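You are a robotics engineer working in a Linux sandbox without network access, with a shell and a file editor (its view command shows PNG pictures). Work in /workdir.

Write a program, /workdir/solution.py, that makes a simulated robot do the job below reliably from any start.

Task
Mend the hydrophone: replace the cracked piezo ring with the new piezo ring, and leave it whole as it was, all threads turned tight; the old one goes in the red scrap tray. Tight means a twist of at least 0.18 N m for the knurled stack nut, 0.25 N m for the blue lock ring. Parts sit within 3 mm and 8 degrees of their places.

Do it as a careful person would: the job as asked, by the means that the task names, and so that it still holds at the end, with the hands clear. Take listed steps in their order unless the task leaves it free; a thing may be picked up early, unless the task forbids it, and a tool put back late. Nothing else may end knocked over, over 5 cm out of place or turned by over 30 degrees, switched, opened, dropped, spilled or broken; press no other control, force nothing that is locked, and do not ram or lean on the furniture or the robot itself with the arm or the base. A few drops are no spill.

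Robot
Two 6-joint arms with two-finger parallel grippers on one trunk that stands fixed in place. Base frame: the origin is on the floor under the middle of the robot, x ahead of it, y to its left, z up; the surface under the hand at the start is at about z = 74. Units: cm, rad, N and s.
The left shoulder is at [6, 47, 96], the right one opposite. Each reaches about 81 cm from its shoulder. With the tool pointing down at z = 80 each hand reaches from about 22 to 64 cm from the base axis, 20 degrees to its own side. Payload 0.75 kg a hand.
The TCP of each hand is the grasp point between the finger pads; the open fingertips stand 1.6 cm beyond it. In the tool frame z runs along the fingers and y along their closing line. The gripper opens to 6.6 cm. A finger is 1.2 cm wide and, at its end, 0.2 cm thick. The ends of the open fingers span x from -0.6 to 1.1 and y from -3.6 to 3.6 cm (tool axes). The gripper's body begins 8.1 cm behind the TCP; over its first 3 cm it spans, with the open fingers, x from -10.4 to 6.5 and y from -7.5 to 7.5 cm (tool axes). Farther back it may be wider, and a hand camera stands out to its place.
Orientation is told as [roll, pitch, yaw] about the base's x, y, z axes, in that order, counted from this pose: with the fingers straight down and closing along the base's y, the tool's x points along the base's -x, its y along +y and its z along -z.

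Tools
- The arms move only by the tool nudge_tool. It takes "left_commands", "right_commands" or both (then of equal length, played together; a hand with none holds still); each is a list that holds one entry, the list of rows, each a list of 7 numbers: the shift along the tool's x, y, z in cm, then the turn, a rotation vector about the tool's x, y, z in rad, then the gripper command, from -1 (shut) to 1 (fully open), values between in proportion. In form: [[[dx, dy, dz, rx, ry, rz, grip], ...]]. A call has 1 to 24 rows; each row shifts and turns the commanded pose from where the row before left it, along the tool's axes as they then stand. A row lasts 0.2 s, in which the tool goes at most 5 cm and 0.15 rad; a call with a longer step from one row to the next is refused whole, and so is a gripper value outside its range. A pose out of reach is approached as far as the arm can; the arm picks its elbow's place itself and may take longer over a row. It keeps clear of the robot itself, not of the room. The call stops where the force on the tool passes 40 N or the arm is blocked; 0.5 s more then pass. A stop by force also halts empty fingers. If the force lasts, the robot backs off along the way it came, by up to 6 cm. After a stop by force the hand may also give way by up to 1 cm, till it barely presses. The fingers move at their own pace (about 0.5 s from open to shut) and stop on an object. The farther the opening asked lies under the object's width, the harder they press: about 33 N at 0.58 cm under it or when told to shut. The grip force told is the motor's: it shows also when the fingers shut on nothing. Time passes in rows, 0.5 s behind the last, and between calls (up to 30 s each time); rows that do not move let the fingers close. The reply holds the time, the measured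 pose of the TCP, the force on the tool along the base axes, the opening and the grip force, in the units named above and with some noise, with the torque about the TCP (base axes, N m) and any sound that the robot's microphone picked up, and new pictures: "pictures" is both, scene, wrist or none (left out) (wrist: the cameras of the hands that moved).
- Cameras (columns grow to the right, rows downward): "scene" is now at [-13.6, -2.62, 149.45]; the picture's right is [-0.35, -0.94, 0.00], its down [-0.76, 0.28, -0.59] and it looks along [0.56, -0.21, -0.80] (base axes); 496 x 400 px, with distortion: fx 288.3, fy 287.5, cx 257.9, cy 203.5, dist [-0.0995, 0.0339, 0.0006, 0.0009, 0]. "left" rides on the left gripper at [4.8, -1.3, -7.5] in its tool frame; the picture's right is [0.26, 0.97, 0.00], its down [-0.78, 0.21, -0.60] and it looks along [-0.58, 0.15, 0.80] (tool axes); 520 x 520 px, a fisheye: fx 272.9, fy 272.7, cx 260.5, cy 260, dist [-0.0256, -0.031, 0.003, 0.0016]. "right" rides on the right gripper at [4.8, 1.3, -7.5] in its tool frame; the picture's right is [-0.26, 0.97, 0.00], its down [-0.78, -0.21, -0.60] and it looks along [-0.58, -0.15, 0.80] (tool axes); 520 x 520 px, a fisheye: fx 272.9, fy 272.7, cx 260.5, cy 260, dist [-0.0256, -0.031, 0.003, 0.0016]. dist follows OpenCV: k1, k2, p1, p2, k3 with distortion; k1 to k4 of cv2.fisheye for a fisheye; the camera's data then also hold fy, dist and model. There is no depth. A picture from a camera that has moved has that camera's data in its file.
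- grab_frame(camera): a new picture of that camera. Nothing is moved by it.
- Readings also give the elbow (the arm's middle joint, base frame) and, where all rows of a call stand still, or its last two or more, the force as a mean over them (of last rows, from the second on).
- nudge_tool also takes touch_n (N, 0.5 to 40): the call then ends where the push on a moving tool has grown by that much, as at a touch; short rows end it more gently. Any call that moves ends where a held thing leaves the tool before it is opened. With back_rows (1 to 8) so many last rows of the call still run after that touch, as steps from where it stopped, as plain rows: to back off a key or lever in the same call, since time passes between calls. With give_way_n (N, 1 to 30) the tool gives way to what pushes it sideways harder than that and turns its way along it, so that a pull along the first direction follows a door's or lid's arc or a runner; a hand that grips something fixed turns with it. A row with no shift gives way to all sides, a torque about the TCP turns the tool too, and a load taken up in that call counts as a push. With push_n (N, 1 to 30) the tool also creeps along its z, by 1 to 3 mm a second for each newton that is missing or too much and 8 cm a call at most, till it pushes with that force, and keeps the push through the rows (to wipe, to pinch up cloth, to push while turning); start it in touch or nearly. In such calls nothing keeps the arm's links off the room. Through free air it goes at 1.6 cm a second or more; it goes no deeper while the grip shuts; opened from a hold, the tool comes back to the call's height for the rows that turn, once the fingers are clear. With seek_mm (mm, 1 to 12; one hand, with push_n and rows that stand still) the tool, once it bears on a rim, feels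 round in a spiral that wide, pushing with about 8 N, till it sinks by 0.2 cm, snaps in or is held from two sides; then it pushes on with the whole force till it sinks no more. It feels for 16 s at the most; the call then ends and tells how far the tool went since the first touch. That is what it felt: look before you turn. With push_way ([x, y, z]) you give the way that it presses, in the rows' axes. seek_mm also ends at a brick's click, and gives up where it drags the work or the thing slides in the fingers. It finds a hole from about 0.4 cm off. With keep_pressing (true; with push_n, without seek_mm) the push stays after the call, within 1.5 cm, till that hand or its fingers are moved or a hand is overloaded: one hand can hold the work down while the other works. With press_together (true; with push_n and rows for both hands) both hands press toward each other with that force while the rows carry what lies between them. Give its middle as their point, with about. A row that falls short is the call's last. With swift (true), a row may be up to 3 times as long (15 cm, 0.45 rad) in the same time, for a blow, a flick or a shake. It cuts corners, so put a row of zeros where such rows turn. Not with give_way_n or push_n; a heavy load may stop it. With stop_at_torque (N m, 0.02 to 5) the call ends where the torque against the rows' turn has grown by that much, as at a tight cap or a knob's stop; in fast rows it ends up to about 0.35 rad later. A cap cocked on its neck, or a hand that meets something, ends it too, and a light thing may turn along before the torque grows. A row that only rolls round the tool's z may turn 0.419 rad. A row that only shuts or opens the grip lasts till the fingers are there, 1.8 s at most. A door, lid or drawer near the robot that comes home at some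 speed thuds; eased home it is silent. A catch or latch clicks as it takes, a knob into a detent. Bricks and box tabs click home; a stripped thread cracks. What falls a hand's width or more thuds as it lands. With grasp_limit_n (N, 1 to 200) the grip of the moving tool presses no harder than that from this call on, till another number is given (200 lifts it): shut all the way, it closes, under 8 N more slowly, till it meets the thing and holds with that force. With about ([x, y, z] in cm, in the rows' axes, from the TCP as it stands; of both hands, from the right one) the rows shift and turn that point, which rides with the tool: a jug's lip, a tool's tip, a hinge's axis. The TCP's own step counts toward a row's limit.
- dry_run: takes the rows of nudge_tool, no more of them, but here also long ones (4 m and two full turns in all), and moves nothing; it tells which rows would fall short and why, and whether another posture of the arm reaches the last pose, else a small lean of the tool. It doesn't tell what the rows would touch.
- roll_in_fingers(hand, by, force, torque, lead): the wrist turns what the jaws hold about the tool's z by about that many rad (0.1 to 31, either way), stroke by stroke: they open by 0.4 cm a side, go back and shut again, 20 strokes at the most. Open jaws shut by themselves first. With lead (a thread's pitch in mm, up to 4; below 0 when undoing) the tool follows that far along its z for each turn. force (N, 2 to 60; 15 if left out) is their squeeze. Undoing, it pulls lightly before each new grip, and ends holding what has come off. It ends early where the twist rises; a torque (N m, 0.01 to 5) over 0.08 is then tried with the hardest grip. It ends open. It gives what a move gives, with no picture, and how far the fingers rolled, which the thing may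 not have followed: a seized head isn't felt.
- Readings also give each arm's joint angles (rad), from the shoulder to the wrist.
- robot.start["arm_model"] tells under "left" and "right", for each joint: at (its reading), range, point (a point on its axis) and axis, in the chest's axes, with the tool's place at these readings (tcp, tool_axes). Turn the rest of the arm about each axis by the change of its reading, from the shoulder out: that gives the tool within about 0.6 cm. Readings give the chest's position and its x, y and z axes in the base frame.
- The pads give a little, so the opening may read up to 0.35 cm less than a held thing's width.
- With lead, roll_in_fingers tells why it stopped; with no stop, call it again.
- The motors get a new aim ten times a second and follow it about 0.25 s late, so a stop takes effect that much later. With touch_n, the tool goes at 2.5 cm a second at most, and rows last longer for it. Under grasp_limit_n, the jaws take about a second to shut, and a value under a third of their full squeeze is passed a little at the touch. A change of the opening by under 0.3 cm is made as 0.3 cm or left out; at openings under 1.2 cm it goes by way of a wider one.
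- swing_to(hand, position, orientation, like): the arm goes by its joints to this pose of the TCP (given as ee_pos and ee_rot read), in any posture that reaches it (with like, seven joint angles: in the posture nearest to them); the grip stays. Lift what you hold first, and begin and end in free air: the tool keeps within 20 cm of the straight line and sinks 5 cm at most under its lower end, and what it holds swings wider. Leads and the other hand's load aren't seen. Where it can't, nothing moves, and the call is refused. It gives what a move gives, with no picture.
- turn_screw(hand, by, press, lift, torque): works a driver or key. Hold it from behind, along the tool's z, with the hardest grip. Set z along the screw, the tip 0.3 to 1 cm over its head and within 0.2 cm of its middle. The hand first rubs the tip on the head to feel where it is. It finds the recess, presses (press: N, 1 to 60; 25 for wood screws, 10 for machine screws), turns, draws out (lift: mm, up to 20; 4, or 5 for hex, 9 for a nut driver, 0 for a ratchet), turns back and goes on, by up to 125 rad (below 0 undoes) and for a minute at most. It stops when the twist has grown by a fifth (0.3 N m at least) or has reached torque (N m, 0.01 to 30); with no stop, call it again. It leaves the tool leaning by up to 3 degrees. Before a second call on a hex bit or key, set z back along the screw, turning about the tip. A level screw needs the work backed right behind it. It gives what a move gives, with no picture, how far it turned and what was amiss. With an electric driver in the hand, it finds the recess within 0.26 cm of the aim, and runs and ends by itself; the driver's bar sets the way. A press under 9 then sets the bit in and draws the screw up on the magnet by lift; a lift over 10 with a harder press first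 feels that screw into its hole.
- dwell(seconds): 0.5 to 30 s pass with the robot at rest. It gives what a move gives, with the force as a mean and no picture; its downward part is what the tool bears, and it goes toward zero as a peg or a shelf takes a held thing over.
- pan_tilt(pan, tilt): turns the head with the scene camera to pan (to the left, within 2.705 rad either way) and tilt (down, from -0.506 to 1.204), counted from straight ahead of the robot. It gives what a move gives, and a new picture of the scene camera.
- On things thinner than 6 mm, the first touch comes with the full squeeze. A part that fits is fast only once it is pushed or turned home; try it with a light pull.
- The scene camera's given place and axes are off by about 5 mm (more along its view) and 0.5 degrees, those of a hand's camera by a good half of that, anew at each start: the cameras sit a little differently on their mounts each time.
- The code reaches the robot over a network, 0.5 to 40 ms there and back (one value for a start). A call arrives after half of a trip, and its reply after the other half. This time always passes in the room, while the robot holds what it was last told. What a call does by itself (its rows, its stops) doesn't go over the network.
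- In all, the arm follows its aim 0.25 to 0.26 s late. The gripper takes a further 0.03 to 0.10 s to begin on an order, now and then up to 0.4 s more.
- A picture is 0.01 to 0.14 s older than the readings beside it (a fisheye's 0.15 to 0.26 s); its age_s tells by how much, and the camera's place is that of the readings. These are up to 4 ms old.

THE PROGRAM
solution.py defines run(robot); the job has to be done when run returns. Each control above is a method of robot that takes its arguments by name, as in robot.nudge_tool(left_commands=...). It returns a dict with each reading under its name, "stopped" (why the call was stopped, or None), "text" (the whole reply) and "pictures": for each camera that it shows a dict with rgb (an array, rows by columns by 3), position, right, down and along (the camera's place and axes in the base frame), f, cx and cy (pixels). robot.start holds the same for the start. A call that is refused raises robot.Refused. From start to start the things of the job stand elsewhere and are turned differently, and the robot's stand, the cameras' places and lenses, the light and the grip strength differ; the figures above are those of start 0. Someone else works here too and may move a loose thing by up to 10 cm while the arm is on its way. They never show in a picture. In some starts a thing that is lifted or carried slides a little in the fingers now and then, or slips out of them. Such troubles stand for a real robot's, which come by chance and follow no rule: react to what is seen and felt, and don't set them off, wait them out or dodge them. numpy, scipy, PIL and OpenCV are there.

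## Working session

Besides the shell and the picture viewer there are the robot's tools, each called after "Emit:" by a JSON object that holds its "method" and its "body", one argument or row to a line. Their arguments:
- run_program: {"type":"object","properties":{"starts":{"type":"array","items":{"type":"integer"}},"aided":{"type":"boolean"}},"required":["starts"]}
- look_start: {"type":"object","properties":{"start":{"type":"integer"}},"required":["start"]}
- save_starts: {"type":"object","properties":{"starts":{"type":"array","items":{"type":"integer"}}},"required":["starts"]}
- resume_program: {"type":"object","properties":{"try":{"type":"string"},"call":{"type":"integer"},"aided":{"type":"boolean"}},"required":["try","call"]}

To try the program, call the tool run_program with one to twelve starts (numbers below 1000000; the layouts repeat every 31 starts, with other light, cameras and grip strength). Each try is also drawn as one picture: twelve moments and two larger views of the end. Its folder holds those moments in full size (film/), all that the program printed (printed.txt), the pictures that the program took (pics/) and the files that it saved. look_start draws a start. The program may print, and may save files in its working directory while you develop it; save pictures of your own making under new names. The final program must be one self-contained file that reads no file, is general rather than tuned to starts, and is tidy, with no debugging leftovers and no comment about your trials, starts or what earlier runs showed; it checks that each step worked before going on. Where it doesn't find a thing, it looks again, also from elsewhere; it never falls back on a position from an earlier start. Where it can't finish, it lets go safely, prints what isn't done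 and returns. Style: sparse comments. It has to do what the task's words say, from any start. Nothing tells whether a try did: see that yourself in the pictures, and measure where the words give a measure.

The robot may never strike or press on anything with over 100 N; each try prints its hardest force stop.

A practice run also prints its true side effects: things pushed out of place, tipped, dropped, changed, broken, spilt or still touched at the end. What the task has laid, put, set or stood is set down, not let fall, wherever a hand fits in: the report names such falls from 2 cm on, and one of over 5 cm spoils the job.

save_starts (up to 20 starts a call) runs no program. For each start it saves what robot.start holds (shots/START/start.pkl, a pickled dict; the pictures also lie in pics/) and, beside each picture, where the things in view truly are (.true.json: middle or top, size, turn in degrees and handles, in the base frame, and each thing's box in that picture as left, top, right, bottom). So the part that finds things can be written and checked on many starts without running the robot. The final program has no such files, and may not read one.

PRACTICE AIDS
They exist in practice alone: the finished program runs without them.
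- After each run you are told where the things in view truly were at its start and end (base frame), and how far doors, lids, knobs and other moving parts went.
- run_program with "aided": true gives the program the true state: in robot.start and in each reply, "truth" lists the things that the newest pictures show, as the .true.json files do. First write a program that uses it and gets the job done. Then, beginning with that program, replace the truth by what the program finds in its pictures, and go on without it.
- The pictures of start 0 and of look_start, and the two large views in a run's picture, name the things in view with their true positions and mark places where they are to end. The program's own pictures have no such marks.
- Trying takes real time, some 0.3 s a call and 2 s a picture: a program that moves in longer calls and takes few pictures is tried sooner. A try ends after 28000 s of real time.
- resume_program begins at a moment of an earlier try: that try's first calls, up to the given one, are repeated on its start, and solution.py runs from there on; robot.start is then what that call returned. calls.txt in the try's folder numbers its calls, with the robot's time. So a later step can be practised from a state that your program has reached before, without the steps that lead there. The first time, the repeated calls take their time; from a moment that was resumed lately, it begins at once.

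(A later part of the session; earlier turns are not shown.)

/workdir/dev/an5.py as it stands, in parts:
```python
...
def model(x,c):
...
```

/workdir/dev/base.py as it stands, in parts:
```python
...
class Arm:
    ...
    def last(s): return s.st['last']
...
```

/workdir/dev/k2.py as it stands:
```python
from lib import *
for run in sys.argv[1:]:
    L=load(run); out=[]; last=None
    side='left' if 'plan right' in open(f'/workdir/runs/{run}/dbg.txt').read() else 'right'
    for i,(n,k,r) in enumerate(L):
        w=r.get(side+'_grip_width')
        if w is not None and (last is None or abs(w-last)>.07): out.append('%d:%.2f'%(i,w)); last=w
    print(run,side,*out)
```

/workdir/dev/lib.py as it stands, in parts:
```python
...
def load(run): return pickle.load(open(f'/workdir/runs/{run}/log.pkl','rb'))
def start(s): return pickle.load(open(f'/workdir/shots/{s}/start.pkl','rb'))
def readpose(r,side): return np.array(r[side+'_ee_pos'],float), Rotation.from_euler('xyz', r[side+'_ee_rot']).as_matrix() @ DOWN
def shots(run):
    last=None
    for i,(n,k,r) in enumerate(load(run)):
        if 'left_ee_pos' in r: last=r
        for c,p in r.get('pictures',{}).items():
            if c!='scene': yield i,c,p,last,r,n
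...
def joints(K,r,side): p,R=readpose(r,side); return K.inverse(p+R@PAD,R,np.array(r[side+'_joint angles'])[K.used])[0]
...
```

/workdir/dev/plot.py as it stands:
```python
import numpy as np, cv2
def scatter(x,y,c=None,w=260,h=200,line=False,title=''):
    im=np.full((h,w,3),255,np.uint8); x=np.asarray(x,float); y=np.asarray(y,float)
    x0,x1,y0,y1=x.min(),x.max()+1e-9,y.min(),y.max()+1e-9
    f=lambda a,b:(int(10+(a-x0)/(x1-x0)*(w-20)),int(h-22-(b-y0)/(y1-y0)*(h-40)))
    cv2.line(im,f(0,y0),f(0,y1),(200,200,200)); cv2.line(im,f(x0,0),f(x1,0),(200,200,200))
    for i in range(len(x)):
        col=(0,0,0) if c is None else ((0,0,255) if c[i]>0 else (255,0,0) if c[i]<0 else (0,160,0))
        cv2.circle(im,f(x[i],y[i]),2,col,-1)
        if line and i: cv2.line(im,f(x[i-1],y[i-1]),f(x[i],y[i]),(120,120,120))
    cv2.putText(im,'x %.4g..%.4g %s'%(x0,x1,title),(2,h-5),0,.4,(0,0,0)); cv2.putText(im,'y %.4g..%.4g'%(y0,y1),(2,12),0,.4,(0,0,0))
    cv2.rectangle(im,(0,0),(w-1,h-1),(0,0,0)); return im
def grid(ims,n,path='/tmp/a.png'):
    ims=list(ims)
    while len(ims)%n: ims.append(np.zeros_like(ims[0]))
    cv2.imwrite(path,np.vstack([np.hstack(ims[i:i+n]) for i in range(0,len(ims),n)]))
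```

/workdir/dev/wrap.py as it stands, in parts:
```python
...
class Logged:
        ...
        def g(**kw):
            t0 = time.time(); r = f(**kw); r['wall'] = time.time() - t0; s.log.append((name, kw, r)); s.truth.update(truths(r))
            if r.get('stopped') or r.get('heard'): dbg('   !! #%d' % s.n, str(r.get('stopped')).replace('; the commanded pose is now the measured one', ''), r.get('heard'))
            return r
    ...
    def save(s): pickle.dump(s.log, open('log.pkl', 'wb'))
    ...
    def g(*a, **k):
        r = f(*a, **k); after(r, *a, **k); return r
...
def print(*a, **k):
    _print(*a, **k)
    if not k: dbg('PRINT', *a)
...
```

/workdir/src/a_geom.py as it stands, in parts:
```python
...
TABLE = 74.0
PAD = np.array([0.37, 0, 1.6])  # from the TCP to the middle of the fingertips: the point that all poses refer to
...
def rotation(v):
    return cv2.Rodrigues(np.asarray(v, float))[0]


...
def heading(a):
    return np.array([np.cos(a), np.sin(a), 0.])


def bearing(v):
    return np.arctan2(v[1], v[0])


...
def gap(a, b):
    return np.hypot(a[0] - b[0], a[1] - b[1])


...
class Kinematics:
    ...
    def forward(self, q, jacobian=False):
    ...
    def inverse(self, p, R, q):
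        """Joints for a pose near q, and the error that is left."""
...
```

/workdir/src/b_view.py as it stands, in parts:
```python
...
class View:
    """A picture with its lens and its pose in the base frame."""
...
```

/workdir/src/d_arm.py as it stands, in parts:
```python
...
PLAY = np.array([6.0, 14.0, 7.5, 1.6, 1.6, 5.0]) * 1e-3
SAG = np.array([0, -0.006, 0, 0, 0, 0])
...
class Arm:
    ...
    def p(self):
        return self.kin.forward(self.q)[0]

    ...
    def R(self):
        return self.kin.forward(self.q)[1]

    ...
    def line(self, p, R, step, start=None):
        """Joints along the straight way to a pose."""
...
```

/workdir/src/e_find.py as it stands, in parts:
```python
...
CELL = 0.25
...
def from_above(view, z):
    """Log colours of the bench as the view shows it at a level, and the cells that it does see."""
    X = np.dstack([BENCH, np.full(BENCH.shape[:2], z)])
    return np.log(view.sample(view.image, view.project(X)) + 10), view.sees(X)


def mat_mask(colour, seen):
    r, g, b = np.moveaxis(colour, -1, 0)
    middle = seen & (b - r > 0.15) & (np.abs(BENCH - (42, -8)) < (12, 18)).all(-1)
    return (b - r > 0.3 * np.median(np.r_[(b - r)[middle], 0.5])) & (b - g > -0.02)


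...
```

View /tmp/a.png

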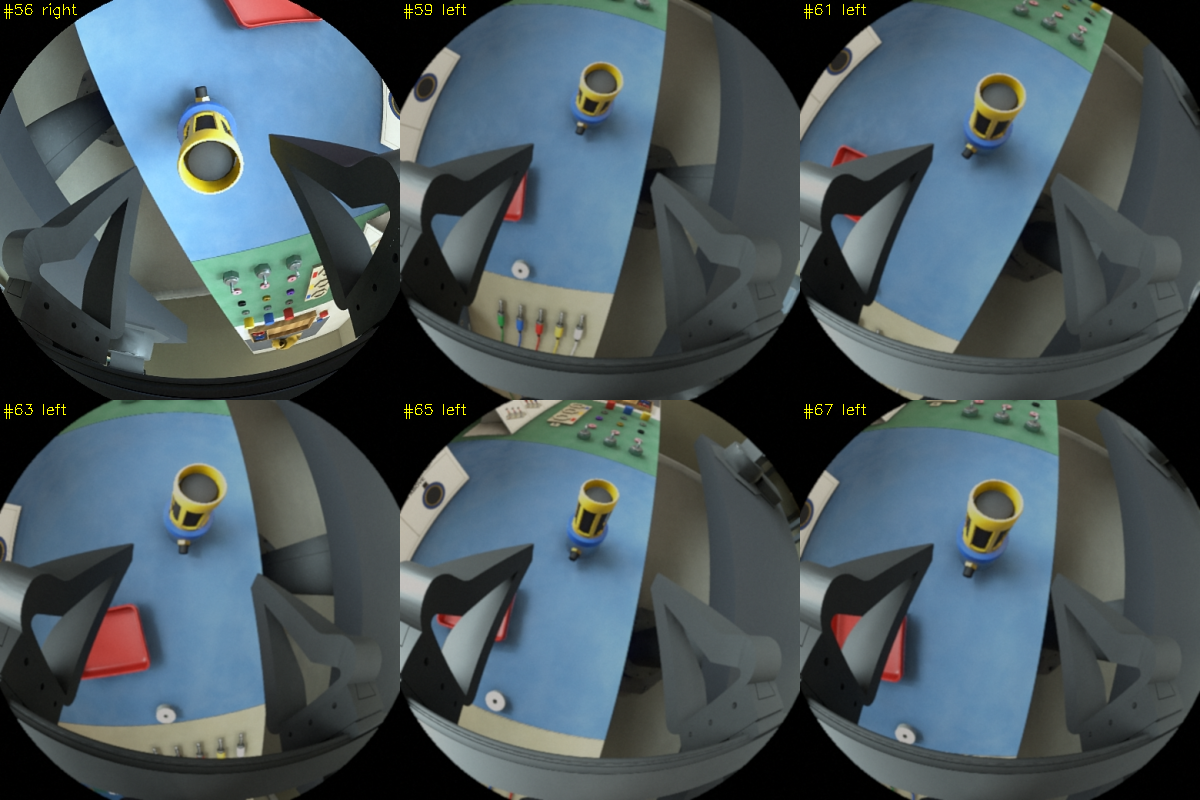

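```bash
cd /workdir && grep -h "grip #" runs/038_start2/dbg.txt | awk '$NF<1.8' | cut -c1-150; python dev/k2.py 038_start{2,0,4,6,7,9,10,11,12,13}; awk '/== on3 done/,0' runs/038_start2/dbg.txt | grep -v "fit #\|settle" | cut -c1-200 | sed -n 14,62p
```

```text
   grip #180 r [43.55  6.85 75.66] yaw -87 F [-0.6, 1.5, 0.3] T [0.02, -0.12, -0.12] w 1.54
   grip #301 r [43.41  6.98 75.68] yaw -87 F [-3.1, -2.1, 1.1] T [0.13, -0.09, -0.07] w 1.15
   grip #354 r [43.26  6.99 75.48] yaw -88 F [3.2, 3.7, 0.5] T [-0.11, 0.06, 0.1] w 1.15
   grip #392 r [43.1   7.39 76.41] yaw -87 F [1.6, 2.6, 0.5] T [0.02, 0.05, 0.02] w 1.14
   grip #497 r [42.79  7.14 75.79] yaw -88 F [1.7, 0.2, -0.6] T [0.1, -0.21, -0.08] w 1.22
   grip #517 r [43.55  7.65 75.95] yaw -87 F [2.6, 2.5, -0.4] T [0.01, -0.08, 0.07] w 1.17
038_start2 left 0:6.59 112:5.58 116:6.58 135:5.62 139:6.59 155:4.40 165:2.66 168:4.35 182:5.86 184:6.56 186:5.58 206:6.56 211:4.19 218:5.79 224:3.58 231:5.28 239:3.78 242:2.45 243:2.38 245:3.79 246:2.38 248:3.79 249:2.42 251:3.81 252:2.42 254:3.81 255:2.43 257:3.82 258:2.43 260:3.74 261:2.46 263:3.76 264:2.46 272:4.19 273:4.50 279:2.69 286:4.38 293:2.72 295:0.00 297:1.70 303:4.40 308:2.72 315:4.42 320:2.69 327:4.38 332:2.72 339:4.42 346:2.66 347:0.00 349:1.70 356:6.58 358:4.35 362:2.69 374:4.38 383:2.69 384:0.00 386:1.70 394:6.59 396:4.40 401:2.69 410:4.38 419:2.72 428:4.42 435:2.66 443:4.45 446:4.14 450:2.46 455:2.38 458:4.19 459:3.79 460:2.38 462:3.78 463:2.40 465:3.81 466:2.42 468:3.81 469:2.42 471:3.79 472:2.40 474:3.78 475:2.42 477:3.79 478:2.38 488:4.08 492:5.78 501:3.78 504:2.45 505:2.38 508:4.10 512:5.79 521:3.79 524:2.38
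038_start0 left 0:6.60 91:3.30 95:1.14 467:3.26 470:6.57
038_start4 left 0:6.59 23:5.60 26:6.59 87:3.30 90:1.15 479:3.26 508:6.56 516:5.54 519:6.59
038_start6 left 0:6.61 24:5.60 28:6.61 102:3.29 106:1.15 208:3.35 210:1.15 525:3.26 528:6.55 530:4.36 537:4.28 540:4.36 551:2.72 557:4.39 559:6.61 579:5.62 583:6.61
038_start7 left 0:6.60 23:5.57 27:6.58 99:3.28 105:1.54 112:1.15 425:3.35 429:1.15 524:3.35 559:6.60 583:5.60 587:6.60
038_start9 left 0:6.59 75:3.31 79:1.15 466:3.28 469:6.55 484:4.36 492:2.70 497:4.43 499:6.59
038_start10 left 0:6.60 80:3.30 87:1.15 449:3.25 452:6.55
038_start11 right 0:6.60 69:3.30 73:1.16 454:3.26 462:4.96 468:6.56
038_start12 left 0:6.60 77:3.29 81:1.15 451:3.25 454:6.57
038_start13 left 0:6.59 72:3.29 76:1.15 445:3.26 477:4.96
   grip #469 l [44.38  9.44 84.64] yaw 99 F [8.0, -7.0, -0.9] T [-0.07, 0.01, -0.08] w 2.42
     turn #470 u 2.82 yaw -3.26 False [44.6   9.56 84.58] Tz 0.09 Fz -0.4 2.38 nut [44.6, 9.4, 84.8] y-41 t1 [44.7, 8.7, 79.5] y-177 t1
   grip #472 l [44.41  9.36 84.62] yaw 99 F [8.0, -7.7, 0.7] T [0.01, 0.04, -0.01] w 2.4
     turn #473 u 2.03 yaw -3.27 False [44.64  9.6  84.57] Tz 0.09 Fz -0.4 2.38 nut [44.6, 9.4, 84.7] y30 t1 [44.7, 8.7, 79.5] y-177 t0
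   grip #475 l [44.41  9.48 84.56] yaw 99 F [2.9, -2.8, 0.4] T [-0.15, -0.14, -0.05] w 2.42
     turn #476 u 1.23 yaw -3.26 False [44.61  9.59 84.47] Tz 0.07 Fz 0.7 2.38 nut [44.6, 9.4, 84.6] y102 t1 [44.7, 8.7, 79.5] y-177 t1
   grip #478 l [44.39  9.43 84.53] yaw 99 F [7.5, -6.4, -0.1] T [-0.04, 0.06, -0.06] w 2.38
   !! #480 stopped in row 6 (left hand): the torque grew by the amount asked None
     turn #480 u 0.44 yaw -1.50 True [44.98 10.06 84.45] Tz -0.13 Fz -0.1 2.38 nut [45.3, 9.6, 84.5] y-84 t0 [45.2, 8.8, 79.5] y173 t0
     turn #481 u -0.07 yaw -1.52 False [45.05 10.11 84.45] Tz 0.23 Fz -1.2 2.38 nut [45.3, 9.6, 84.5] y-85 t0 [45.2, 8.9, 79.5] y172 t0
     turn #482 u -0.07 yaw -1.54 False [45.08 10.12 84.45] Tz 0.3 Fz -0.3 2.38 nut [45.3, 9.6, 84.5] y-87 t0 [45.2, 8.9, 79.5] y171 t0
     turn #483 u -0.07 yaw -1.57 False [45.13 10.12 84.43] Tz 0.39 Fz 0.2 2.38 nut [45.4, 9.6, 84.5] y-88 t0 [45.3, 8.9, 79.5] y169 t0
     turn #484 u -0.07 yaw -1.60 False [45.18 10.14 84.43] Tz 0.36 Fz 0.6 2.38 nut [45.4, 9.6, 84.5] y-90 t0 [45.3, 8.9, 79.5] y168 t0
     turn #485 u -0.07 yaw -1.63 False [45.19 10.16 84.45] Tz 0.24 Fz 1.0 2.38 nut [45.5, 9.7, 84.5] y-91 t0 [45.3, 8.9, 79.5] y167 t0
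   !! #486 stopped in row 2 (right hand): the held thing left the tool None
PRINT Trying again: the left hand was stopped at [45.2 10.3 84.5]: stopped in row 2 (right hand): the held thing left the tool; the commanded pose is now the measured one.
     shift #489 to [45.23 10.26 89.  ] off [0.07 0.01 0.07] F [0.8, 0.2, -3.0] None y164 t0
PRINT Trying again: the right hand lost its load at [42.8  7.2 76.7].
   grip #497 r [42.79  7.14 75.79] yaw -88 F [1.7, 0.2, -0.6] T [0.1, -0.21, -0.08] w 1.22
   grip #504 l [45.12  9.84 84.56] yaw 100 F [3.9, -1.8, 0.3] T [-0.14, -0.02, -0.05] w 2.45
   !! #505 stopped in row 3 (left hand): the torque grew by the amount asked None
     turn #505 u -0.07 yaw 1.57 True [45.17  9.97 84.54] Tz -0.23 Fz 0.7 2.38 nut [45.4, 9.8, 84.5] y-91 t0 [45.3, 9.0, 79.5] y167 t0
   !! #506 stopped in row 2 (right hand): the held thing left the tool None
PRINT Trying again: the left hand was stopped at [45.2 10.1 84.6]: stopped in row 2 (right hand): the held thing left the tool; the commanded pose is now the measured one.
     shift #509 to [45.21 10.08 89.  ] off [ 0.06 -0.05  0.21] F [0.0, 0.3, -3.5] None y165 t0
PRINT Trying again: the right hand lost its load at [42.9  6.5 75.8].
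   grip #517 r [43.55  7.65 75.95] yaw -87 F [2.6, 2.5, -0.4] T [0.01, -0.08, 0.07] w 1.17
   grip #524 l [45.38 10.5  84.36] yaw 101 F [4.5, -3.0, 0.5] T [-0.08, -0.11, -0.05] w 2.38
   !! #525 stopped in row 2 (left hand): the torque grew by the amount asked None
     turn #525 u -0.10 yaw 1.72 True [45.46 10.65 84.36] Tz -0.17 Fz 0.0 2.38 nut [45.7, 10.2, 84.6] y-81 t1 [45.7, 9.4, 79.5] y177 t1
     turn #526 u -0.11 yaw 1.71 False [45.48 10.53 84.34] Tz 0.27 Fz 3.0 2.38 nut [45.7, 10.1, 84.5] y-81 t0 [45.7, 9.4, 79.5] y176 t0
     turn #527 u -0.11 yaw 1.68 False [45.46 10.55 84.35] Tz 0.41 Fz -0.1 2.38 nut [45.7, 10.1, 84.5] y-82 t0 [45.7, 9.4, 79.5] y176 t0
     turn #528 u -0.11 yaw 1.65 False [45.49 10.57 84.35] Tz 0.38 Fz 1.5 2.38 nut [45.7, 10.2, 84.5] y-84 t0 [45.7, 9.4, 79.5] y174 t0
     turn #529 u -0.11 yaw 1.62 False [45.48 10.64 84.34] Tz 0.4 Fz 0.3 2.38 nut [45.7, 10.2, 84.5] y-85 t0 [45.7, 9.5, 79.5] y173 t0
     turn #530 u -0.11 yaw 1.60 False [45.51 10.65 84.34] Tz 0.38 Fz 0.4 2.38 nut [45.8, 10.2, 84.5] y-87 t0 [45.7, 9.5, 79.5] y172 t0
     turn #531 u -0.11 yaw 1.56 False [45.54 10.66 84.33] Tz 0.42 Fz -0.5 2.38 nut [45.8, 10.2, 84.5] y-88 t0 [45.7, 9.5, 79.5] y171 t0
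     turn #532 u -0.11 yaw 1.53 False [45.55 10.75 84.36] Tz 0.23 Fz -1.7 2.38 nut [45.8, 10.3, 84.5] y-90 t0 [45.7, 9.6, 79.5] y169 t0
     turn #533 u -0.11 yaw 1.50 False [45.58 10.79 84.37] Tz 0.24 Fz 0.2 2.38 nut [45.8, 10.4, 84.5] y-92 t0 [45.7, 9.6, 79.5] y167 t0
     turn #534 u -0.11 yaw 1.47 False [45.61 10.79 84.39] Tz 0.3 Fz -1.0 2.38 nut [45.8, 10.3, 84.6] y-94 t1 [45.7, 9.6, 79.5] y165 t1
     turn #535 u -0.11 yaw 1.44 False [45.7  10.76 84.37] Tz 0.38 Fz 2.8 2.38 nut [45.9, 10.3, 84.6] y-95 t1 [45.7, 9.6, 79.5] y164 t1
     turn #536 u -0.11 yaw 1.41 False [45.71 10.78 84.37] Tz 0.38 Fz 0.0 2.38 nut [45.9, 10.3, 84.6] y-97 t1 [45.8, 9.6, 79.5] y163 t1
   !! #537 stopped in row 2 (right hand): the held thing left the tool None
Traceback (most recent call last):
  File "solution.py", line 1919, in steps
    f(job); checkpoint(job, name)
    ~^^^^^
  File "solution.py", line 1945, in <lambda>
    def on(i): return lambda j: i >= j.parts.index(j.cracked) and j.attempt(j.put_on, j.new if j.parts[i] is j.cracked else j.parts[i])
                                                                  ~~~~~~~~~^^^^^^^^^^^^^^^^^^^^^^^^^^^^^^^^^^^^^^^^^^^^^^^^^^^^^^^^^^^^
```

```bash
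cd /workdir && grep -A12 "!! #384" runs/038_start2/dbg.txt | cut -c1-170; grep -B3 "grip #497\|grip #517\|grip #354" runs/038_start2/dbg.txt | cut -c1-170; echo; grep -B3 -A22 "!! #421" runs/038_start7/dbg.txt | cut -c1-190 | grep -v settle;  grep -B8 -A3 "PRINT.*cannot reach" runs/038_start7/dbg.txt | cut -c1-150; grep plan runs/038_start7/dbg.txt | cut -c1-100
```

```text
   !! #384 stopped in row 9 (left hand): the held thing left the tool thud
PRINT Trying again: the left hand lost its load at [34.  18.3 88.8].
     settle #391 False [-0.02  0.33  0.58] bias [ 0.44 -0.48  0.59]
   grip #392 r [43.1   7.39 76.41] yaw -87 F [1.6, 2.6, 0.5] T [0.02, 0.05, 0.02] w 1.14
   strays [31.5  22.25 74.  ] [71.75  6.5  74.  ] [24.25 15.   74.  ] [22.25 10.25 74.  ]
     fit #395 h0.8 [31.4  22.36 73.35] tilt [-0.2 -0.1] s 0.97
     fit #395 h0.8 [71.78  5.66 74.38] tilt [0.1 0.1] s 0.50
     fit #395 h0.8 [24.25 15.   74.  ] tilt [0. 0.] s 0.00
     fit #395 h0.8 [22.25 10.25 74.  ] tilt [0. 0.] s 0.00
     fit #395 h0.8 [66.98 -3.59 73.24] tilt [-0.1 -0.1] s 0.48
     fit #395 h0.8 [48.27  8.91 73.17] tilt [-0.1 -0.1] s 0.40
     fit #395 h0.8 [48.17 12.22 74.  ] tilt [0. 0.] s 0.00
     fit #395 h0.8 [45.88 13.89 74.  ] tilt [0. 0.] s 0.00
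   !! #347 stopped in row 5 (left hand): the held thing left the tool None
PRINT Trying again: the left hand lost its load at [33.2 26.7 88.6].
     settle #353 True [-0.11  0.04 -0.18] bias [ 0.44 -0.48  0.59]
   grip #354 r [43.26  6.99 75.48] yaw -88 F [3.2, 3.7, 0.5] T [-0.11, 0.06, 0.1] w 1.15
--
     shift #489 to [45.23 10.26 89.  ] off [0.07 0.01 0.07] F [0.8, 0.2, -3.0] None y164 t0
PRINT Trying again: the right hand lost its load at [42.8  7.2 76.7].
     settle #496 True [-0.03 -0.09  0.09] bias [ 0.49 -0.37  0.62]
   grip #497 r [42.79  7.14 75.79] yaw -88 F [1.7, 0.2, -0.6] T [0.1, -0.21, -0.08] w 1.22
--
     shift #509 to [45.21 10.08 89.  ] off [ 0.06 -0.05  0.21] F [0.0, 0.3, -3.5] None y165 t0
PRINT Trying again: the right hand lost its load at [42.9  6.5 75.8].
     settle #516 True [-0.09 -0.09  0.12] bias [ 0.51 -0.    0.81]
   grip #517 r [43.55  7.65 75.95] yaw -87 F [2.6, 2.5, -0.4] T [0.01, -0.08, 0.07] w 1.17

   grip #420 r [ 48.1  -19.56  80.6 ] yaw 33 F [0.0, -0.5, 0.0] T [-0.06, 0.1, 0.04] w 4.2
   !! #421 stopped in row 11 (right hand): the held thing left the tool thud
PRINT Trying again: the right hand lost its load at [37.5 -4.6 95.2].
   grip #429 l [37.06 -2.65 75.78] yaw 83 F [-2.6, 2.7, 0.2] T [0.06, 0.03, 0.09] w 1.15
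     fit #432 h7.8 [37.1  -4.55 74.55] tilt [0.4 0.1] s 0.45
     fit #434 h7.8 [36.63 -4.39 74.1 ] tilt [-0.4 -0.2] s 0.50
     fit #436 h7.8 [36.58 -5.71 78.8 ] tilt [0. 0.] s 0.00
   strays [ 51.25 -11.75  74.  ] [ 59.25 -12.25  74.  ] [42.75 -9.75 74.  ] [ 48.25 -11.25  74.  ]
     fit #438 h7.8 [ 51.25 -11.75  74.  ] tilt [0. 0.] s 0.00
     fit #438 h7.8 [ 59.25 -12.25  74.  ] tilt [0. 0.] s 0.00
     fit #438 h7.8 [42.76 -9.74 74.03] tilt [ 0.5 -0.2] s 0.90
     fit #438 h7.8 [ 48.25 -11.25  74.  ] tilt [0. 0.] s 0.00
     fit #438 h7.8 [45.25 -8.5  74.  ] tilt [0. 0.] s 0.00
     fit #438 h7.8 [42.68 -5.71 74.  ] tilt [0. 0.] s 0.00
     fit #438 h7.8 [41.51 -2.12 74.  ] tilt [0. 0.] s 0.00
     fit #438 h7.8 [38.46  0.1  74.  ] tilt [0. 0.] s 0.00
     fit #438 h7.8 [34.69  0.1  74.  ] tilt [0. 0.] s 0.00
     fit #438 h7.8 [31.64 -2.12 74.  ] tilt [0. 0.] s 0.00
     fit #438 h7.8 [30.48 -5.71 74.  ] tilt [0. 0.] s 0.00
     fit #438 h7.8 [31.64 -9.29 74.  ] tilt [0. 0.] s 0.00
     fit #438 h7.8 [ 34.69 -11.51  74.  ] tilt [0. 0.] s 0.00
     fit #438 h7.8 [ 38.46 -11.51  74.  ] tilt [0. 0.] s 0.00
     fit #438 h7.8 [42.77 -9.74 74.03] tilt [ 0.5 -0.2] s 0.90
     fit #546 h12.6 [36.52 -5.84 74.09] tilt [-0.6 -0.6] s 0.58
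     settle #548 True [ 0.12 -0.18  0.  ] bias [ 0.11 -0.08 -0.02]
     shift #549 to [36.4  -5.96 80.18] off [-0.06  0.11  0.25] F [1.6, -0.4, 2.1] None  y-9 t0
     settle #552 False [-0.2  -0.04 -0.33] bias [ 0.11 -0.08 -0.02]
   grip #553 r [36.3  -6.   78.35] yaw 115 F [4.3, 4.8, 0.3] T [-0.23, 0.23, 0.02] w 5.52
     shift #557 to [35.93 -5.85 89.  ] off [-0.16  0.02 -0.06] F [-0.8, -0.3, -3.7] None -129 t0
     fit #560 h12.6 [36.14 -5.9  74.  ] tilt [-1.  -0.3] s 0.61
     settle #565 False [-0.7  -0.13  3.04] bias [0.78 0.35 0.2 ]
PRINT Trying again: the left hand cannot reach [36.  -6.  80.1].
PRINT Trying again: the left hand cannot reach [35.9 -6.  90.1].
     fit #577 h12.6 [36.29 -6.21 74.  ] tilt [-1.1  0. ] s 0.59
     settle #579 True [-0.12 -0.01  0.17] bias [1.24 0.3  0.09]
     shift #580 to [36.07 -6.25 80.1 ] off [-0.15  0.18  0.22] F [0.3, -0.1, 2.2] None -129 t0
   plan right [36.5 -5.5 74. ] -96 2.0 via [37.5   2.33 74.  ] spots [ 48.5  -19.75] [ 47.25 -27.25]
```

```bash
cd /workdir/dev && cat lg.py | cut -c1-300; python - <<'E'
from lib import *
def show(run,side,a,b):
    L=load(run); S=L[0][2]; K=Kinematics(S,side); p,R=readpose(S,side); np.set_printoptions(precision=2)
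    for i,(n,k,r) in enumerate(L[1:],1):
        if side+'_commands' in k:
            for row in k[side+'_commands'][0]: p=p+R@np.array(row[:3]); R=R@rotation(row[3:6])
            if a<=i<=b:
                q=joints(K,r,side); qc=K.inverse(p+R@PAD,R,q)[0]
                print(i,len(k[side+'_commands'][0]),'pad',K.forward(q)[0],'cmd',p+R@PAD,'q',q,'dq',((qc-q)*1e3).round(0),r[side+'_grip_width'],r[side+'_wrist_force'],[l[:150] for l in r['text'].split('\n') if not l.startswith(('t:','left_','right_','chest','head','left joints','right joints','stops so far','truth'))][:1])
        if r.get('stopped'): p,R=readpose(r,side) if side+'_commands' in k else (p,R)
    print(K.range.T)
show('038_start2','right',386,393)
show('038_start7','left',558,580)
E
tail -12 ../runs/038_start0/dbg.txt | cut -c1-150
```

```text
import sys; sys.path.insert(0,'/workdir/dev')
from base import *
log=pickle.load(open(f'/workdir/runs/{sys.argv[1]}/log.pkl','rb'))
a,b=int(sys.argv[2]),int(sys.argv[3])
for i,(n,k,r) in enumerate(log):
    if not a<=i<=b or n=='grab_frame': continue
    sides=[s for s in ('left','right') if s+'_commands' in k or k.get('hand')==s]
    for s in sides:
        rows=np.array(k[s+'_commands'][0]) if s+'_commands' in k else np.zeros((0,7))
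        ex=[l[:150] for l in r['text'].split('\n') if not l.startswith(('t:','left_','right_','chest','head','left joints','right joints','stops so far'))]
        print(i,r['t'],n[:5],s[0],len(rows),rows[:,:6].sum(0).round(2),{x:y for x,y in k.items() if 'comm' not in x},'p',r[s+'_ee_pos'],'F',r[s+'_wrist_force'],'T',r[s+'_ft_torque'],'w',r[s+'_grip_width'],ex or '')
387 1 pad [43.72  6.19 74.83] cmd [44.41  6.05 75.84] q [0.78 1.04 1.08 0.91 0.7  1.7 ] dq [ -8. -21.  14.  13. -13.  -9.] 1.15 [-7.2, -6.7, 0.2] []
388 1 pad [43.71  6.23 74.85] cmd [44.41  6.05 75.84] q [0.78 1.04 1.08 0.91 0.7  1.69] dq [ -8. -22.  15.   7. -14.  -0.] 3.34 [0.3, 0.1, 0.3] []
389 4 pad [43.24  6.56 74.63] cmd [44.1   6.35 76.25] q [0.8  1.02 1.13 0.96 0.64 1.65] dq [-10. -34.  17.   5. -10.   6.] 3.34 [-2.4, -2.5, -1.9] []
390 4 pad [43.31  6.56 74.9 ] cmd [44.51  6.29 76.55] q [0.8  1.02 1.12 0.94 0.65 1.69] dq [-14. -32.  15.  13. -16. -11.] 3.34 [-1.8, -1.0, -0.7] []
391 4 pad [43.66  6.98 75.63] cmd [44.64  6.41 76.6 ] q [0.8  1.02 1.1  0.94 0.66 1.68] dq [-14. -25.  20.   3. -13.   2.] 3.34 [1.3, 2.2, -1.3] []
392 1 pad [43.9   6.83 75.7 ] cmd [44.64  6.41 76.6 ] q [0.79 1.02 1.1  0.94 0.66 1.68] dq [ -9. -25.  20.   1. -15.   4.] 1.14 [1.6, 2.6, 0.5] []
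393 1 pad [43.76  6.69 75.68] cmd [44.42  6.43 76.69] q [0.79 1.02 1.1  0.92 0.67 1.69] dq [-11. -19.   8.  10.   0.  -9.] 1.14 [-3.3, -2.3, 0.2] []
[[-3.05 -1.82  0.03 -3.05 -1.83 -3.05]
 [ 3.05  1.22  3.11  3.05  2.2   3.05]]
559 14 pad [35.46 -5.78 89.4 ] cmd [36.32 -4.97 89.7 ] q [ 1.08  1.09  0.26 -0.05  1.69  0.09] dq [-26. -79. 147.  20. -74. -10.] 6.6 [-0.6, 0.2, 1.1] []
560 1 pad [35.45 -5.77 89.36] cmd [36.32 -4.97 89.7 ] q [ 1.08  1.1   0.25 -0.05  1.7   0.1 ] dq [-26. -89. 166.  20. -84. -11.] 6.6 [0.7, -0.8, 1.6] []
561 6 pad [35.35 -5.61 89.07] cmd [36.81 -4.93 87.49] q [ 1.08  1.11  0.23 -0.05  1.71  0.1 ] dq [ -34. -127.  305.   20. -209.   -2.] 6.6 [-2.1, 4.3, -0.2] ['left hand out of reach, approached as far as the arm can: row 1 (row 1: the arm is stretched; short by 0.7 cm and 0.017 rad)']
562 6 pad [35.33 -5.6  89.23] cmd [37.22 -4.71 87.07] q [ 1.08  1.1   0.26 -0.04  1.7   0.09] dq [ -41. -109.  289.   19. -209.   -8.] 6.6 [-2.1, 3.4, -0.1] ['left hand out of reach, approached as far as the arm can: row 1 (row 1: the arm is stretched; short by 2.1 cm and 0.035 rad)']
563 6 pad [35.41 -5.71 89.06] cmd [37.64 -4.5  86.65] q [ 1.08  1.11  0.25 -0.05  1.7   0.09] dq [ -49. -119.  317.   22. -223.   -9.] 6.6 [2.4, -2.4, -1.8] ['left hand out of reach, approached as far as the arm can: row 1 (row 1: the arm is stretched; short by 2.2 cm and 0.017 rad)']
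564 6 pad [35.3  -5.45 89.13] cmd [38.   -4.22 86.23] q [ 1.08  1.11  0.25 -0.05  1.71  0.08] dq [ -57. -122.  340.   22. -255.  -15.] 6.6 [0.8, -1.1, -1.1] ['left hand out of reach, approached as far as the arm can: row 1 (row 1: the arm is stretched; short by 1.8 cm and 0.017 rad)']
565 6 pad [35.23 -5.43 89.8 ] cmd [38.42 -4.17 85.81] q [ 1.08  1.12  0.2  -0.05  1.74  0.08] dq [ -65.  250. -374.   24.   91.  -29.] 6.6 [-1.0, 2.3, 0.2] ['left hand out of reach, approached as far as the arm can: row 1 (row 1: the arm is stretched; short by 2.1 cm and 0.035 rad)']
566 2 pad [35.03 -5.41 90.52] cmd [36.03 -5.12 90.37] q [ 1.08  1.09  0.23 -0.05  1.73  0.08] dq [-18.  29. -53.   4.  20. -13.] 6.6 [-2.0, 4.5, 1.3] ['left hand out of reach, approached as far as the arm can: row 1 (row 1: the arm is stretched; short by 2.1 cm and 0.017 rad)']
567 1 pad [35.02 -5.38 90.5 ] cmd [36.03 -5.12 90.37] q [ 1.08  1.1   0.22 -0.05  1.74  0.08] dq [-19.  -1.   8.   8. -12. -12.] 6.6 [-1.1, 2.7, 0.8] []
571 1 pad [34.7  -5.21 89.73] cmd [35.83 -5.1  91.08] q [ 1.09  1.12  0.2  -0.06  1.76  0.08] dq [-21.  -6. -33.   9.   6.  -9.] 6.6 [1.5, -2.2, -3.5] []
572 1 pad [34.78 -5.32 90.08] cmd [35.83 -5.1  91.08] q [ 1.09  1.09  0.24 -0.06  1.74  0.08] dq [-20.  17. -66.   8.  28. -10.] 6.6 [1.5, -2.9, -3.2] []
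576 2 pad [35.68 -5.02 90.  ] cmd [36.98 -4.77 90.91] q [ 1.06  1.01  0.4  -0.04  1.63  0.1 ] dq [-25.   5. -38.  11.   8.  -2.] 6.6 [-2.7, 3.8, -2.8] []
577 1 pad [35.69 -5.04 90.03] cmd [36.98 -4.77 90.91] q [ 1.06  1.01  0.41 -0.04  1.63  0.1 ] dq [-25.   7. -43.  11.  12.  -2.] 6.6 [-2.3, 3.5, -3.4] []
578 7 pad [35.43 -5.38 86.89] cmd [36.88 -5.11 86.98] q [ 1.07  1.    0.53 -0.03  1.52  0.1 ] dq [-26.  23. -48.   8.  12.  -9.] 6.6 [-3.3, 4.9, -0.3] []
579 4 pad [35.91 -5.54 86.91] cmd [37.34 -5.24 87.07] q [ 1.06  1.01  0.51 -0.03  1.51  0.1 ] dq [-26.  47. -98.   8.  46. -17.] 6.6 [5.8, -9.5, 1.3] []
580 5 pad [35.85 -5.31 79.96] cmd [37.37 -4.77 79.12] q [ 1.06  1.03  0.7  -0.03  1.31  0.1 ] dq [-30.  44. -60.  10.  24. -11.] 6.6 [0.3, -0.1, 2.2] []
[[-3.05 -1.82  0.03 -3.05 -1.83 -3.05]
 [ 3.05  1.22  3.11  3.05  2.2   3.05]]
     fit #501 h12.6 [36.97 -7.9  74.07] tilt [-0.8 -0.4] s 0.62
     settle #502 True [-0.11 -0.12  0.05] bias [ 0.09 -0.04 -0.06]
     shift #503 to [36.8  -8.   80.17] off [ 0.02  0.04 -0.06] F [0.2, 0.2, 2.2] None y-95 t0
     settle #504 True [0.01 0.01 0.04] bias [ 0.09 -0.04 -0.07]
   grip #505 r [36.81 -8.   78.71] yaw 43 F [-0.7, -2.0, -0.4] T [0.06, 0.06, 0.04] w 5.56
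     shift #510 to [ 52.98 -14.23  89.  ] off [ 0.2   0.26 -1.39] F [2.5, 1.8, -1.4] None y-93 t0
== back done #510 t=984 real 3466 calls 3424 body [52.3, -14.2, 79.5] y-93 t0
     shift #515 to [ 53.46 -13.6   89.  ] off [ 0.12  0.12 -1.42] F [5.6, 3.4, -1.9] None y-93 t0
PRINT While letting go: the right hand cannot reach [ 53.6 -13.5  89. ].
== home done #515 t=988 real 3471 calls 3429 body [52.3, -14.2, 79.5] y-93 t0
real 3471 s
Mon Dec 28 03:54:30 2026
```

```bash
cd /workdir/dev && cat > k5.py <<'E'
from lib import *
out=[]
for run in sorted(glob.glob('/workdir/runs/038_*'))+sorted(glob.glob('/workdir/runs/037_*')):
    run=os.path.basename(run); L=load(run); S=L[0][2]; st=int(run.split('start')[1])+100*run.startswith('037')
    for si,side in enumerate(('left','right')):
        K=Kinematics(S,side); p,R=readpose(S,side); q0=joints(K,S,side)
        for i,(n,k,r) in enumerate(L[1:],1):
            if side+'_commands' not in k: continue
            rows=k[side+'_commands'][0]; q=joints(K,r,side); Q=[]; qc=q
            P=[]
            for row in rows: p=p+R@np.array(row[:3]); R=R@rotation(row[3:6]); P.append((p,R))
            if r['stopped']: p,R=readpose(r,side)
            elif 'out of reach' not in r['text'] and not k.get('swift') and 1<len(rows)<10:
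                for a,b in P[::-1]: qc=K.inverse(a+b@PAD,b,qc)[0]; Q.append(qc)
                Q=np.array(Q[::-1]); s=np.sign(q-q0); peak=s*(s*Q).max(0)
                late=np.abs(peak-Q[-2])<1e-4
                pp,RR,J=K.forward(q,True); wrist=pp-21.6*RR[:,2]
                out.append(np.r_[st,si,i,q,q-q0,peak-q,late,gap(wrist,K.shoulder),gap(pp,K.shoulder),RR[2,2],r[side+'_grip_width'],r[side+'_gripper_force'],r[side+'_wrist_force'][2],pp[2]])
            q0=q
np.save('/tmp/play.npy',np.array(out)); print(len(out))
E
python k5.py && python - <<'E'
import sys; sys.path.insert(0,'/workdir/dev')
from lib import *
D=np.load('/tmp/play.npy'); q,dq,g,late=D[:,3:9],D[:,9:15],D[:,15:21]*1e3,D[:,21:27]>0
free=(D[:,31]<3)
ims=[]
for j in range(6):
    m=free&late[:,j]&(np.abs(dq[:,j])>.003)&(np.abs(g[:,j])<45)
    ims.append(scatter(D[m,27],g[m,j],np.sign(dq[m,j]),400,300,title='j%d vs wrist dist'%j))
    print(j,[ '%.1f+-%.1f'%(np.median(g[m&(s*dq[:,j]>0),j]),g[m&(s*dq[:,j]>0),j].std()) for s in (-1,1)])
grid(ims,3)
E
```

```text
2171
0 ['-5.8+-4.5', '4.8+-3.6']
1 ['-24.7+-8.5', '6.0+-7.0']
2 ['-2.7+-10.1', '10.6+-8.9']
3 ['0.0+-11.3', '5.6+-9.2']
4 ['-6.0+-6.8', '-2.7+-8.2']
5 ['-3.6+-8.9', '4.0+-10.6']
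```

View /tmp/a.png

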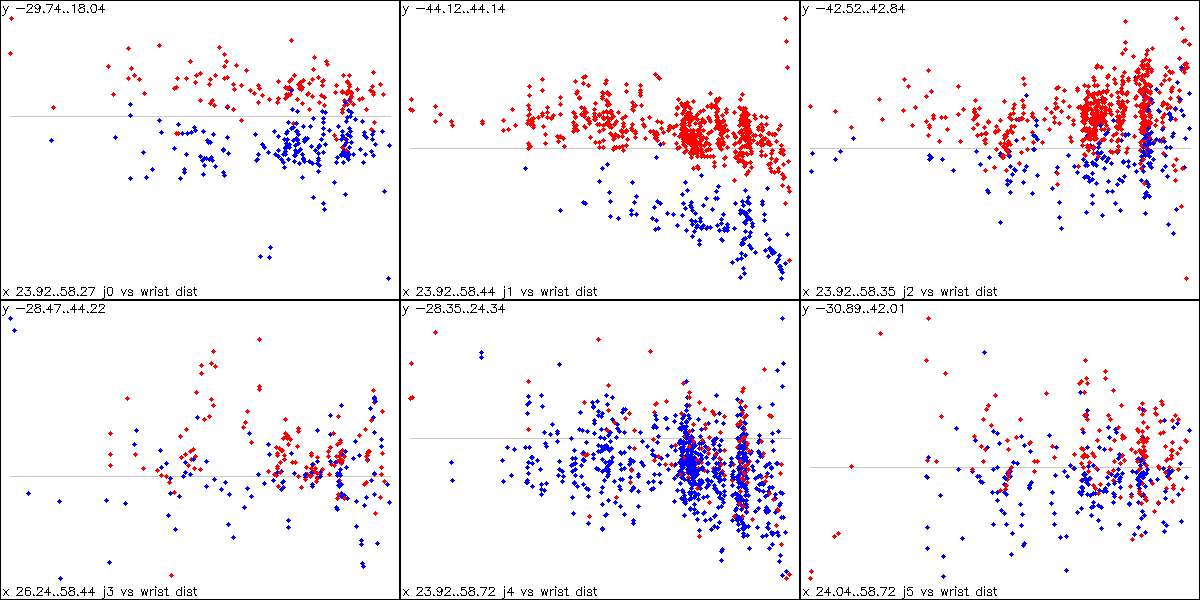

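```bash
cd /workdir/dev && cat > k6.py <<'E'
from lib import *
D=np.load('/tmp/play.npy'); q,dq,g,late=D[:,3:9],D[:,9:15],D[:,15:21],D[:,21:27]>0
m=(D[:,31]<3)&late[:,1]&late[:,2]&(np.abs(dq[:,1:3])>.003).all(1)&(np.abs(g[:,1:3])<.06).all(1)&(q[:,2]>.5)
D,q,dq,g=D[m],q[m],dq[m],g[m]; s=np.sign(dq); print(m.sum())
S=start(0); KK=[Kinematics(S,a) for a in ('left','right')]
A=[];X=[]
for d,qq in zip(D,q):
    K=KK[int(d[1])]; p,R,J=K.forward(qq,True); out=heading(bearing(p-K.shoulder))
    A.append(np.array([out@J[:3],J[2]])); X.append([J[2,1],J[2,2],J[2,4],d[27]])
A=np.array(A); X=np.array(X); print('lever',X.mean(0),X.std(0))
def fit(name,model,x0):
    def res(x): 
        e=g-model(x); e[:,[0,3,5]]=0
        return np.einsum('nij,nj->ni',A,e).ravel()
    x=least_squares(res,x0,loss='soft_l1',f_scale=.1,x_scale='jac').x if len(x0) else x0
    r=res(x).reshape(-1,2); print(name,np.round(np.array(x)*1e3,2),'mean',r.mean(0),'mad',1.48*np.median(np.abs(r-np.median(r,0)),0),'rms',np.sqrt((r**2).mean(0))); return r
Z=np.zeros(len(g))
fit('now',lambda x:SAG+s*PLAY,[])
fit('const',lambda x:np.c_[Z,x[0]+s[:,1]*x[1],x[2]+s[:,2]*x[3],Z,x[4]+s[:,4]*.0016,Z],np.zeros(5))
u=(D[:,27]-48)/10; v=(-X[:,0]-48)/10; w=(-X[:,1]-30)/10
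fit('wrist',lambda x:np.c_[Z,x[0]+x[5]*u+s[:,1]*(x[1]+x[6]*u),x[2]+s[:,2]*x[3],Z,x[4]+s[:,4]*.0016,Z],np.zeros(7))
r=fit('pad',lambda x:np.c_[Z,x[0]+x[5]*v+s[:,1]*(x[1]+x[6]*v),x[2]+s[:,2]*x[3],Z,x[4]+s[:,4]*.0016,Z],np.zeros(7))
fit('pad2',lambda x:np.c_[Z,x[0]+x[5]*v+s[:,1]*(x[1]+x[6]*v),x[2]+x[7]*w+s[:,2]*(x[3]+x[8]*w),Z,x[4]+x[9]*X[:,2]/10+s[:,4]*.0016,Z],np.zeros(10))
for k in sorted(set(zip(D[:,0],D[:,1]))):
    n=(D[:,0]==k[0])&(D[:,1]==k[1])
    if n.sum()>20: print(int(k[0]),int(k[1]),n.sum(),np.median(r[n],0).round(2),r[n].std(0).round(2),'up',np.median(r[n&(s[:,1]<0)],0).round(2))
E
python k6.py
```

```text
691
lever [-50.615 -27.082   0.388  49.592] [6.876 4.22  2.637 5.909]
now [] mean [0.006 0.036] mad [0.135 0.225] rms [0.165 0.251]
const [-9.12 15.48  3.76  6.04 -3.8 ] mean [-0.001  0.007] mad [0.133 0.21 ] rms [0.161 0.237]
wrist [-6.26 14.72  0.5   5.94  0.22 -2.79  1.29] mean [-0.001  0.01 ] mad [0.135 0.202] rms [0.161 0.227]
pad [-7.37 14.79  2.34  5.92 -2.01 -1.53  0.78] mean [-0.001  0.011] mad [0.137 0.21 ] rms [0.161 0.228]
pad2 [-7.5  14.72  3.1   6.07 -2.45 -2.12  0.86  1.11 -0.05 -3.01] mean [0.    0.011] mad [0.135 0.207] rms [0.161 0.226]
0 1 47 [0.09 0.15] [0.11 0.16] up [0.09 0.15]
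2 0 48 [-0.04 -0.06] [0.13 0.16] up [-0.11 -0.16]
4 1 44 [-0.03 -0.28] [0.15 0.22] up [-0.03 -0.29]
6 1 45 [-0.03 -0.08] [0.13 0.14] up [-0.04 -0.08]
7 1 49 [-0.16 -0.17] [0.2  0.14] up [-0.12  0.02]
8 1 22 [0.12 0.22] [0.07 0.07] up [0.12 0.24]
9 1 49 [ 0.11 -0.04] [0.17 0.21] up [ 0.11 -0.01]
10 1 48 [-0.01 -0.01] [0.1  0.15] up [ 0.02 -0.02]
11 0 39 [0.02 0.01] [0.12 0.2 ] up [-0.08  0.19]
12 1 44 [0.02 0.01] [0.12 0.13] up [-0.06 -0.05]
13 1 42 [0.08 0.11] [0.15 0.2 ] up [0.02 0.  ]
103 1 47 [-0.04  0.11] [0.13 0.19] up [0.13 0.04]
106 1 32 [-0.07 -0.17] [0.11 0.17] up [-0.07 -0.18]
115 0 40 [-0.01  0.11] [0.12 0.15] up [-0.02  0.06]
```

```bash
cd /workdir/dev && python - <<'E'
from lib import *
for run in sorted(glob.glob('/workdir/runs/03[78]_*')):
    run=os.path.basename(run); L=load(run); last={}; out=[]; touched={}
    for i,(n,k,r) in enumerate(L):
        if 'left_ee_pos' not in r: continue
        pads=[readpose(r,a) for a in ('left','right')]; pads=[p+R@PAD for p,R in pads]
        T={}
        for t in r.get('truth',[]):
            if 'centre' in t and any(x in t['name'] for x in ('body','cage','cap','tray','nut','insul','electr','cracked')) : T[t['name']]=np.array(t['centre'])
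        P=[np.array(t['centre']) for t in r.get('truth',[]) if t['name']=='piezo ring' and t['centre'][2]<76]
        for nm,c in last.items():
            if any(gap(p,c)<3 and p[2]<c[2]+5 for p in pads): touched[nm]=True
        for nm,c in T.items():
            if nm in last and gap(c,last[nm])>1.5 and not touched.get(nm) and c[2]<80: out.append('%d %s %s->%s'%(i,nm,last[nm][:2],c[:2]))
            last[nm]=c; touched[nm]=any(gap(p,c)<3 and p[2]<c[2]+5 for p in pads)
    print(run,out[:6])
E
grep -c "strays" ../runs/038*/dbg.txt | tr '\n' ' '
```

```text
037_start15 []
037_start3 []
037_start6 []
038_start0 []
038_start10 []
038_start11 []
038_start12 []
038_start13 []
038_start2 []
038_start4 []
038_start5 []
038_start6 []
038_start7 []
038_start8 []
038_start9 []
../runs/038_start0/dbg.txt:2 ../runs/038_start10/dbg.txt:2 ../runs/038_start11/dbg.txt:2 ../runs/038_start12/dbg.txt:2 ../runs/038_start13/dbg.txt:3 ../runs/038_start2/dbg.txt:7 ../runs/038_start4/dbg.txt:3 ../runs/038_start5/dbg.txt:10 ../runs/038_start6/dbg.txt:4 ../runs/038_start7/dbg.txt:3 ../runs/038_start8/dbg.txt:10 ../runs/038_start9/dbg.txt:2 
```

```bash
cd /workdir/dev && python - <<'E'
from lib import *
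ims=[]
for s in (0,2,3,4,11,12,9,16):
    v=View(start(s)['pictures']['scene']); c,seen=from_above(v,TABLE); m=mat_mask(c,seen)
    im=np.clip(np.exp(c)-10,0,255).astype(np.uint8)[::-1,::-1,::-1].copy()
    for x in (50,60,70): cv2.line(im,(0,int((78-x)/CELL)),(12,int((78-x)/CELL)),(0,255,255))
    cv2.putText(im,str(s),(20,20),0,.6,(0,255,255)); ims.append(im)
grid(ims,3)
E
```

```text
(no output)
```

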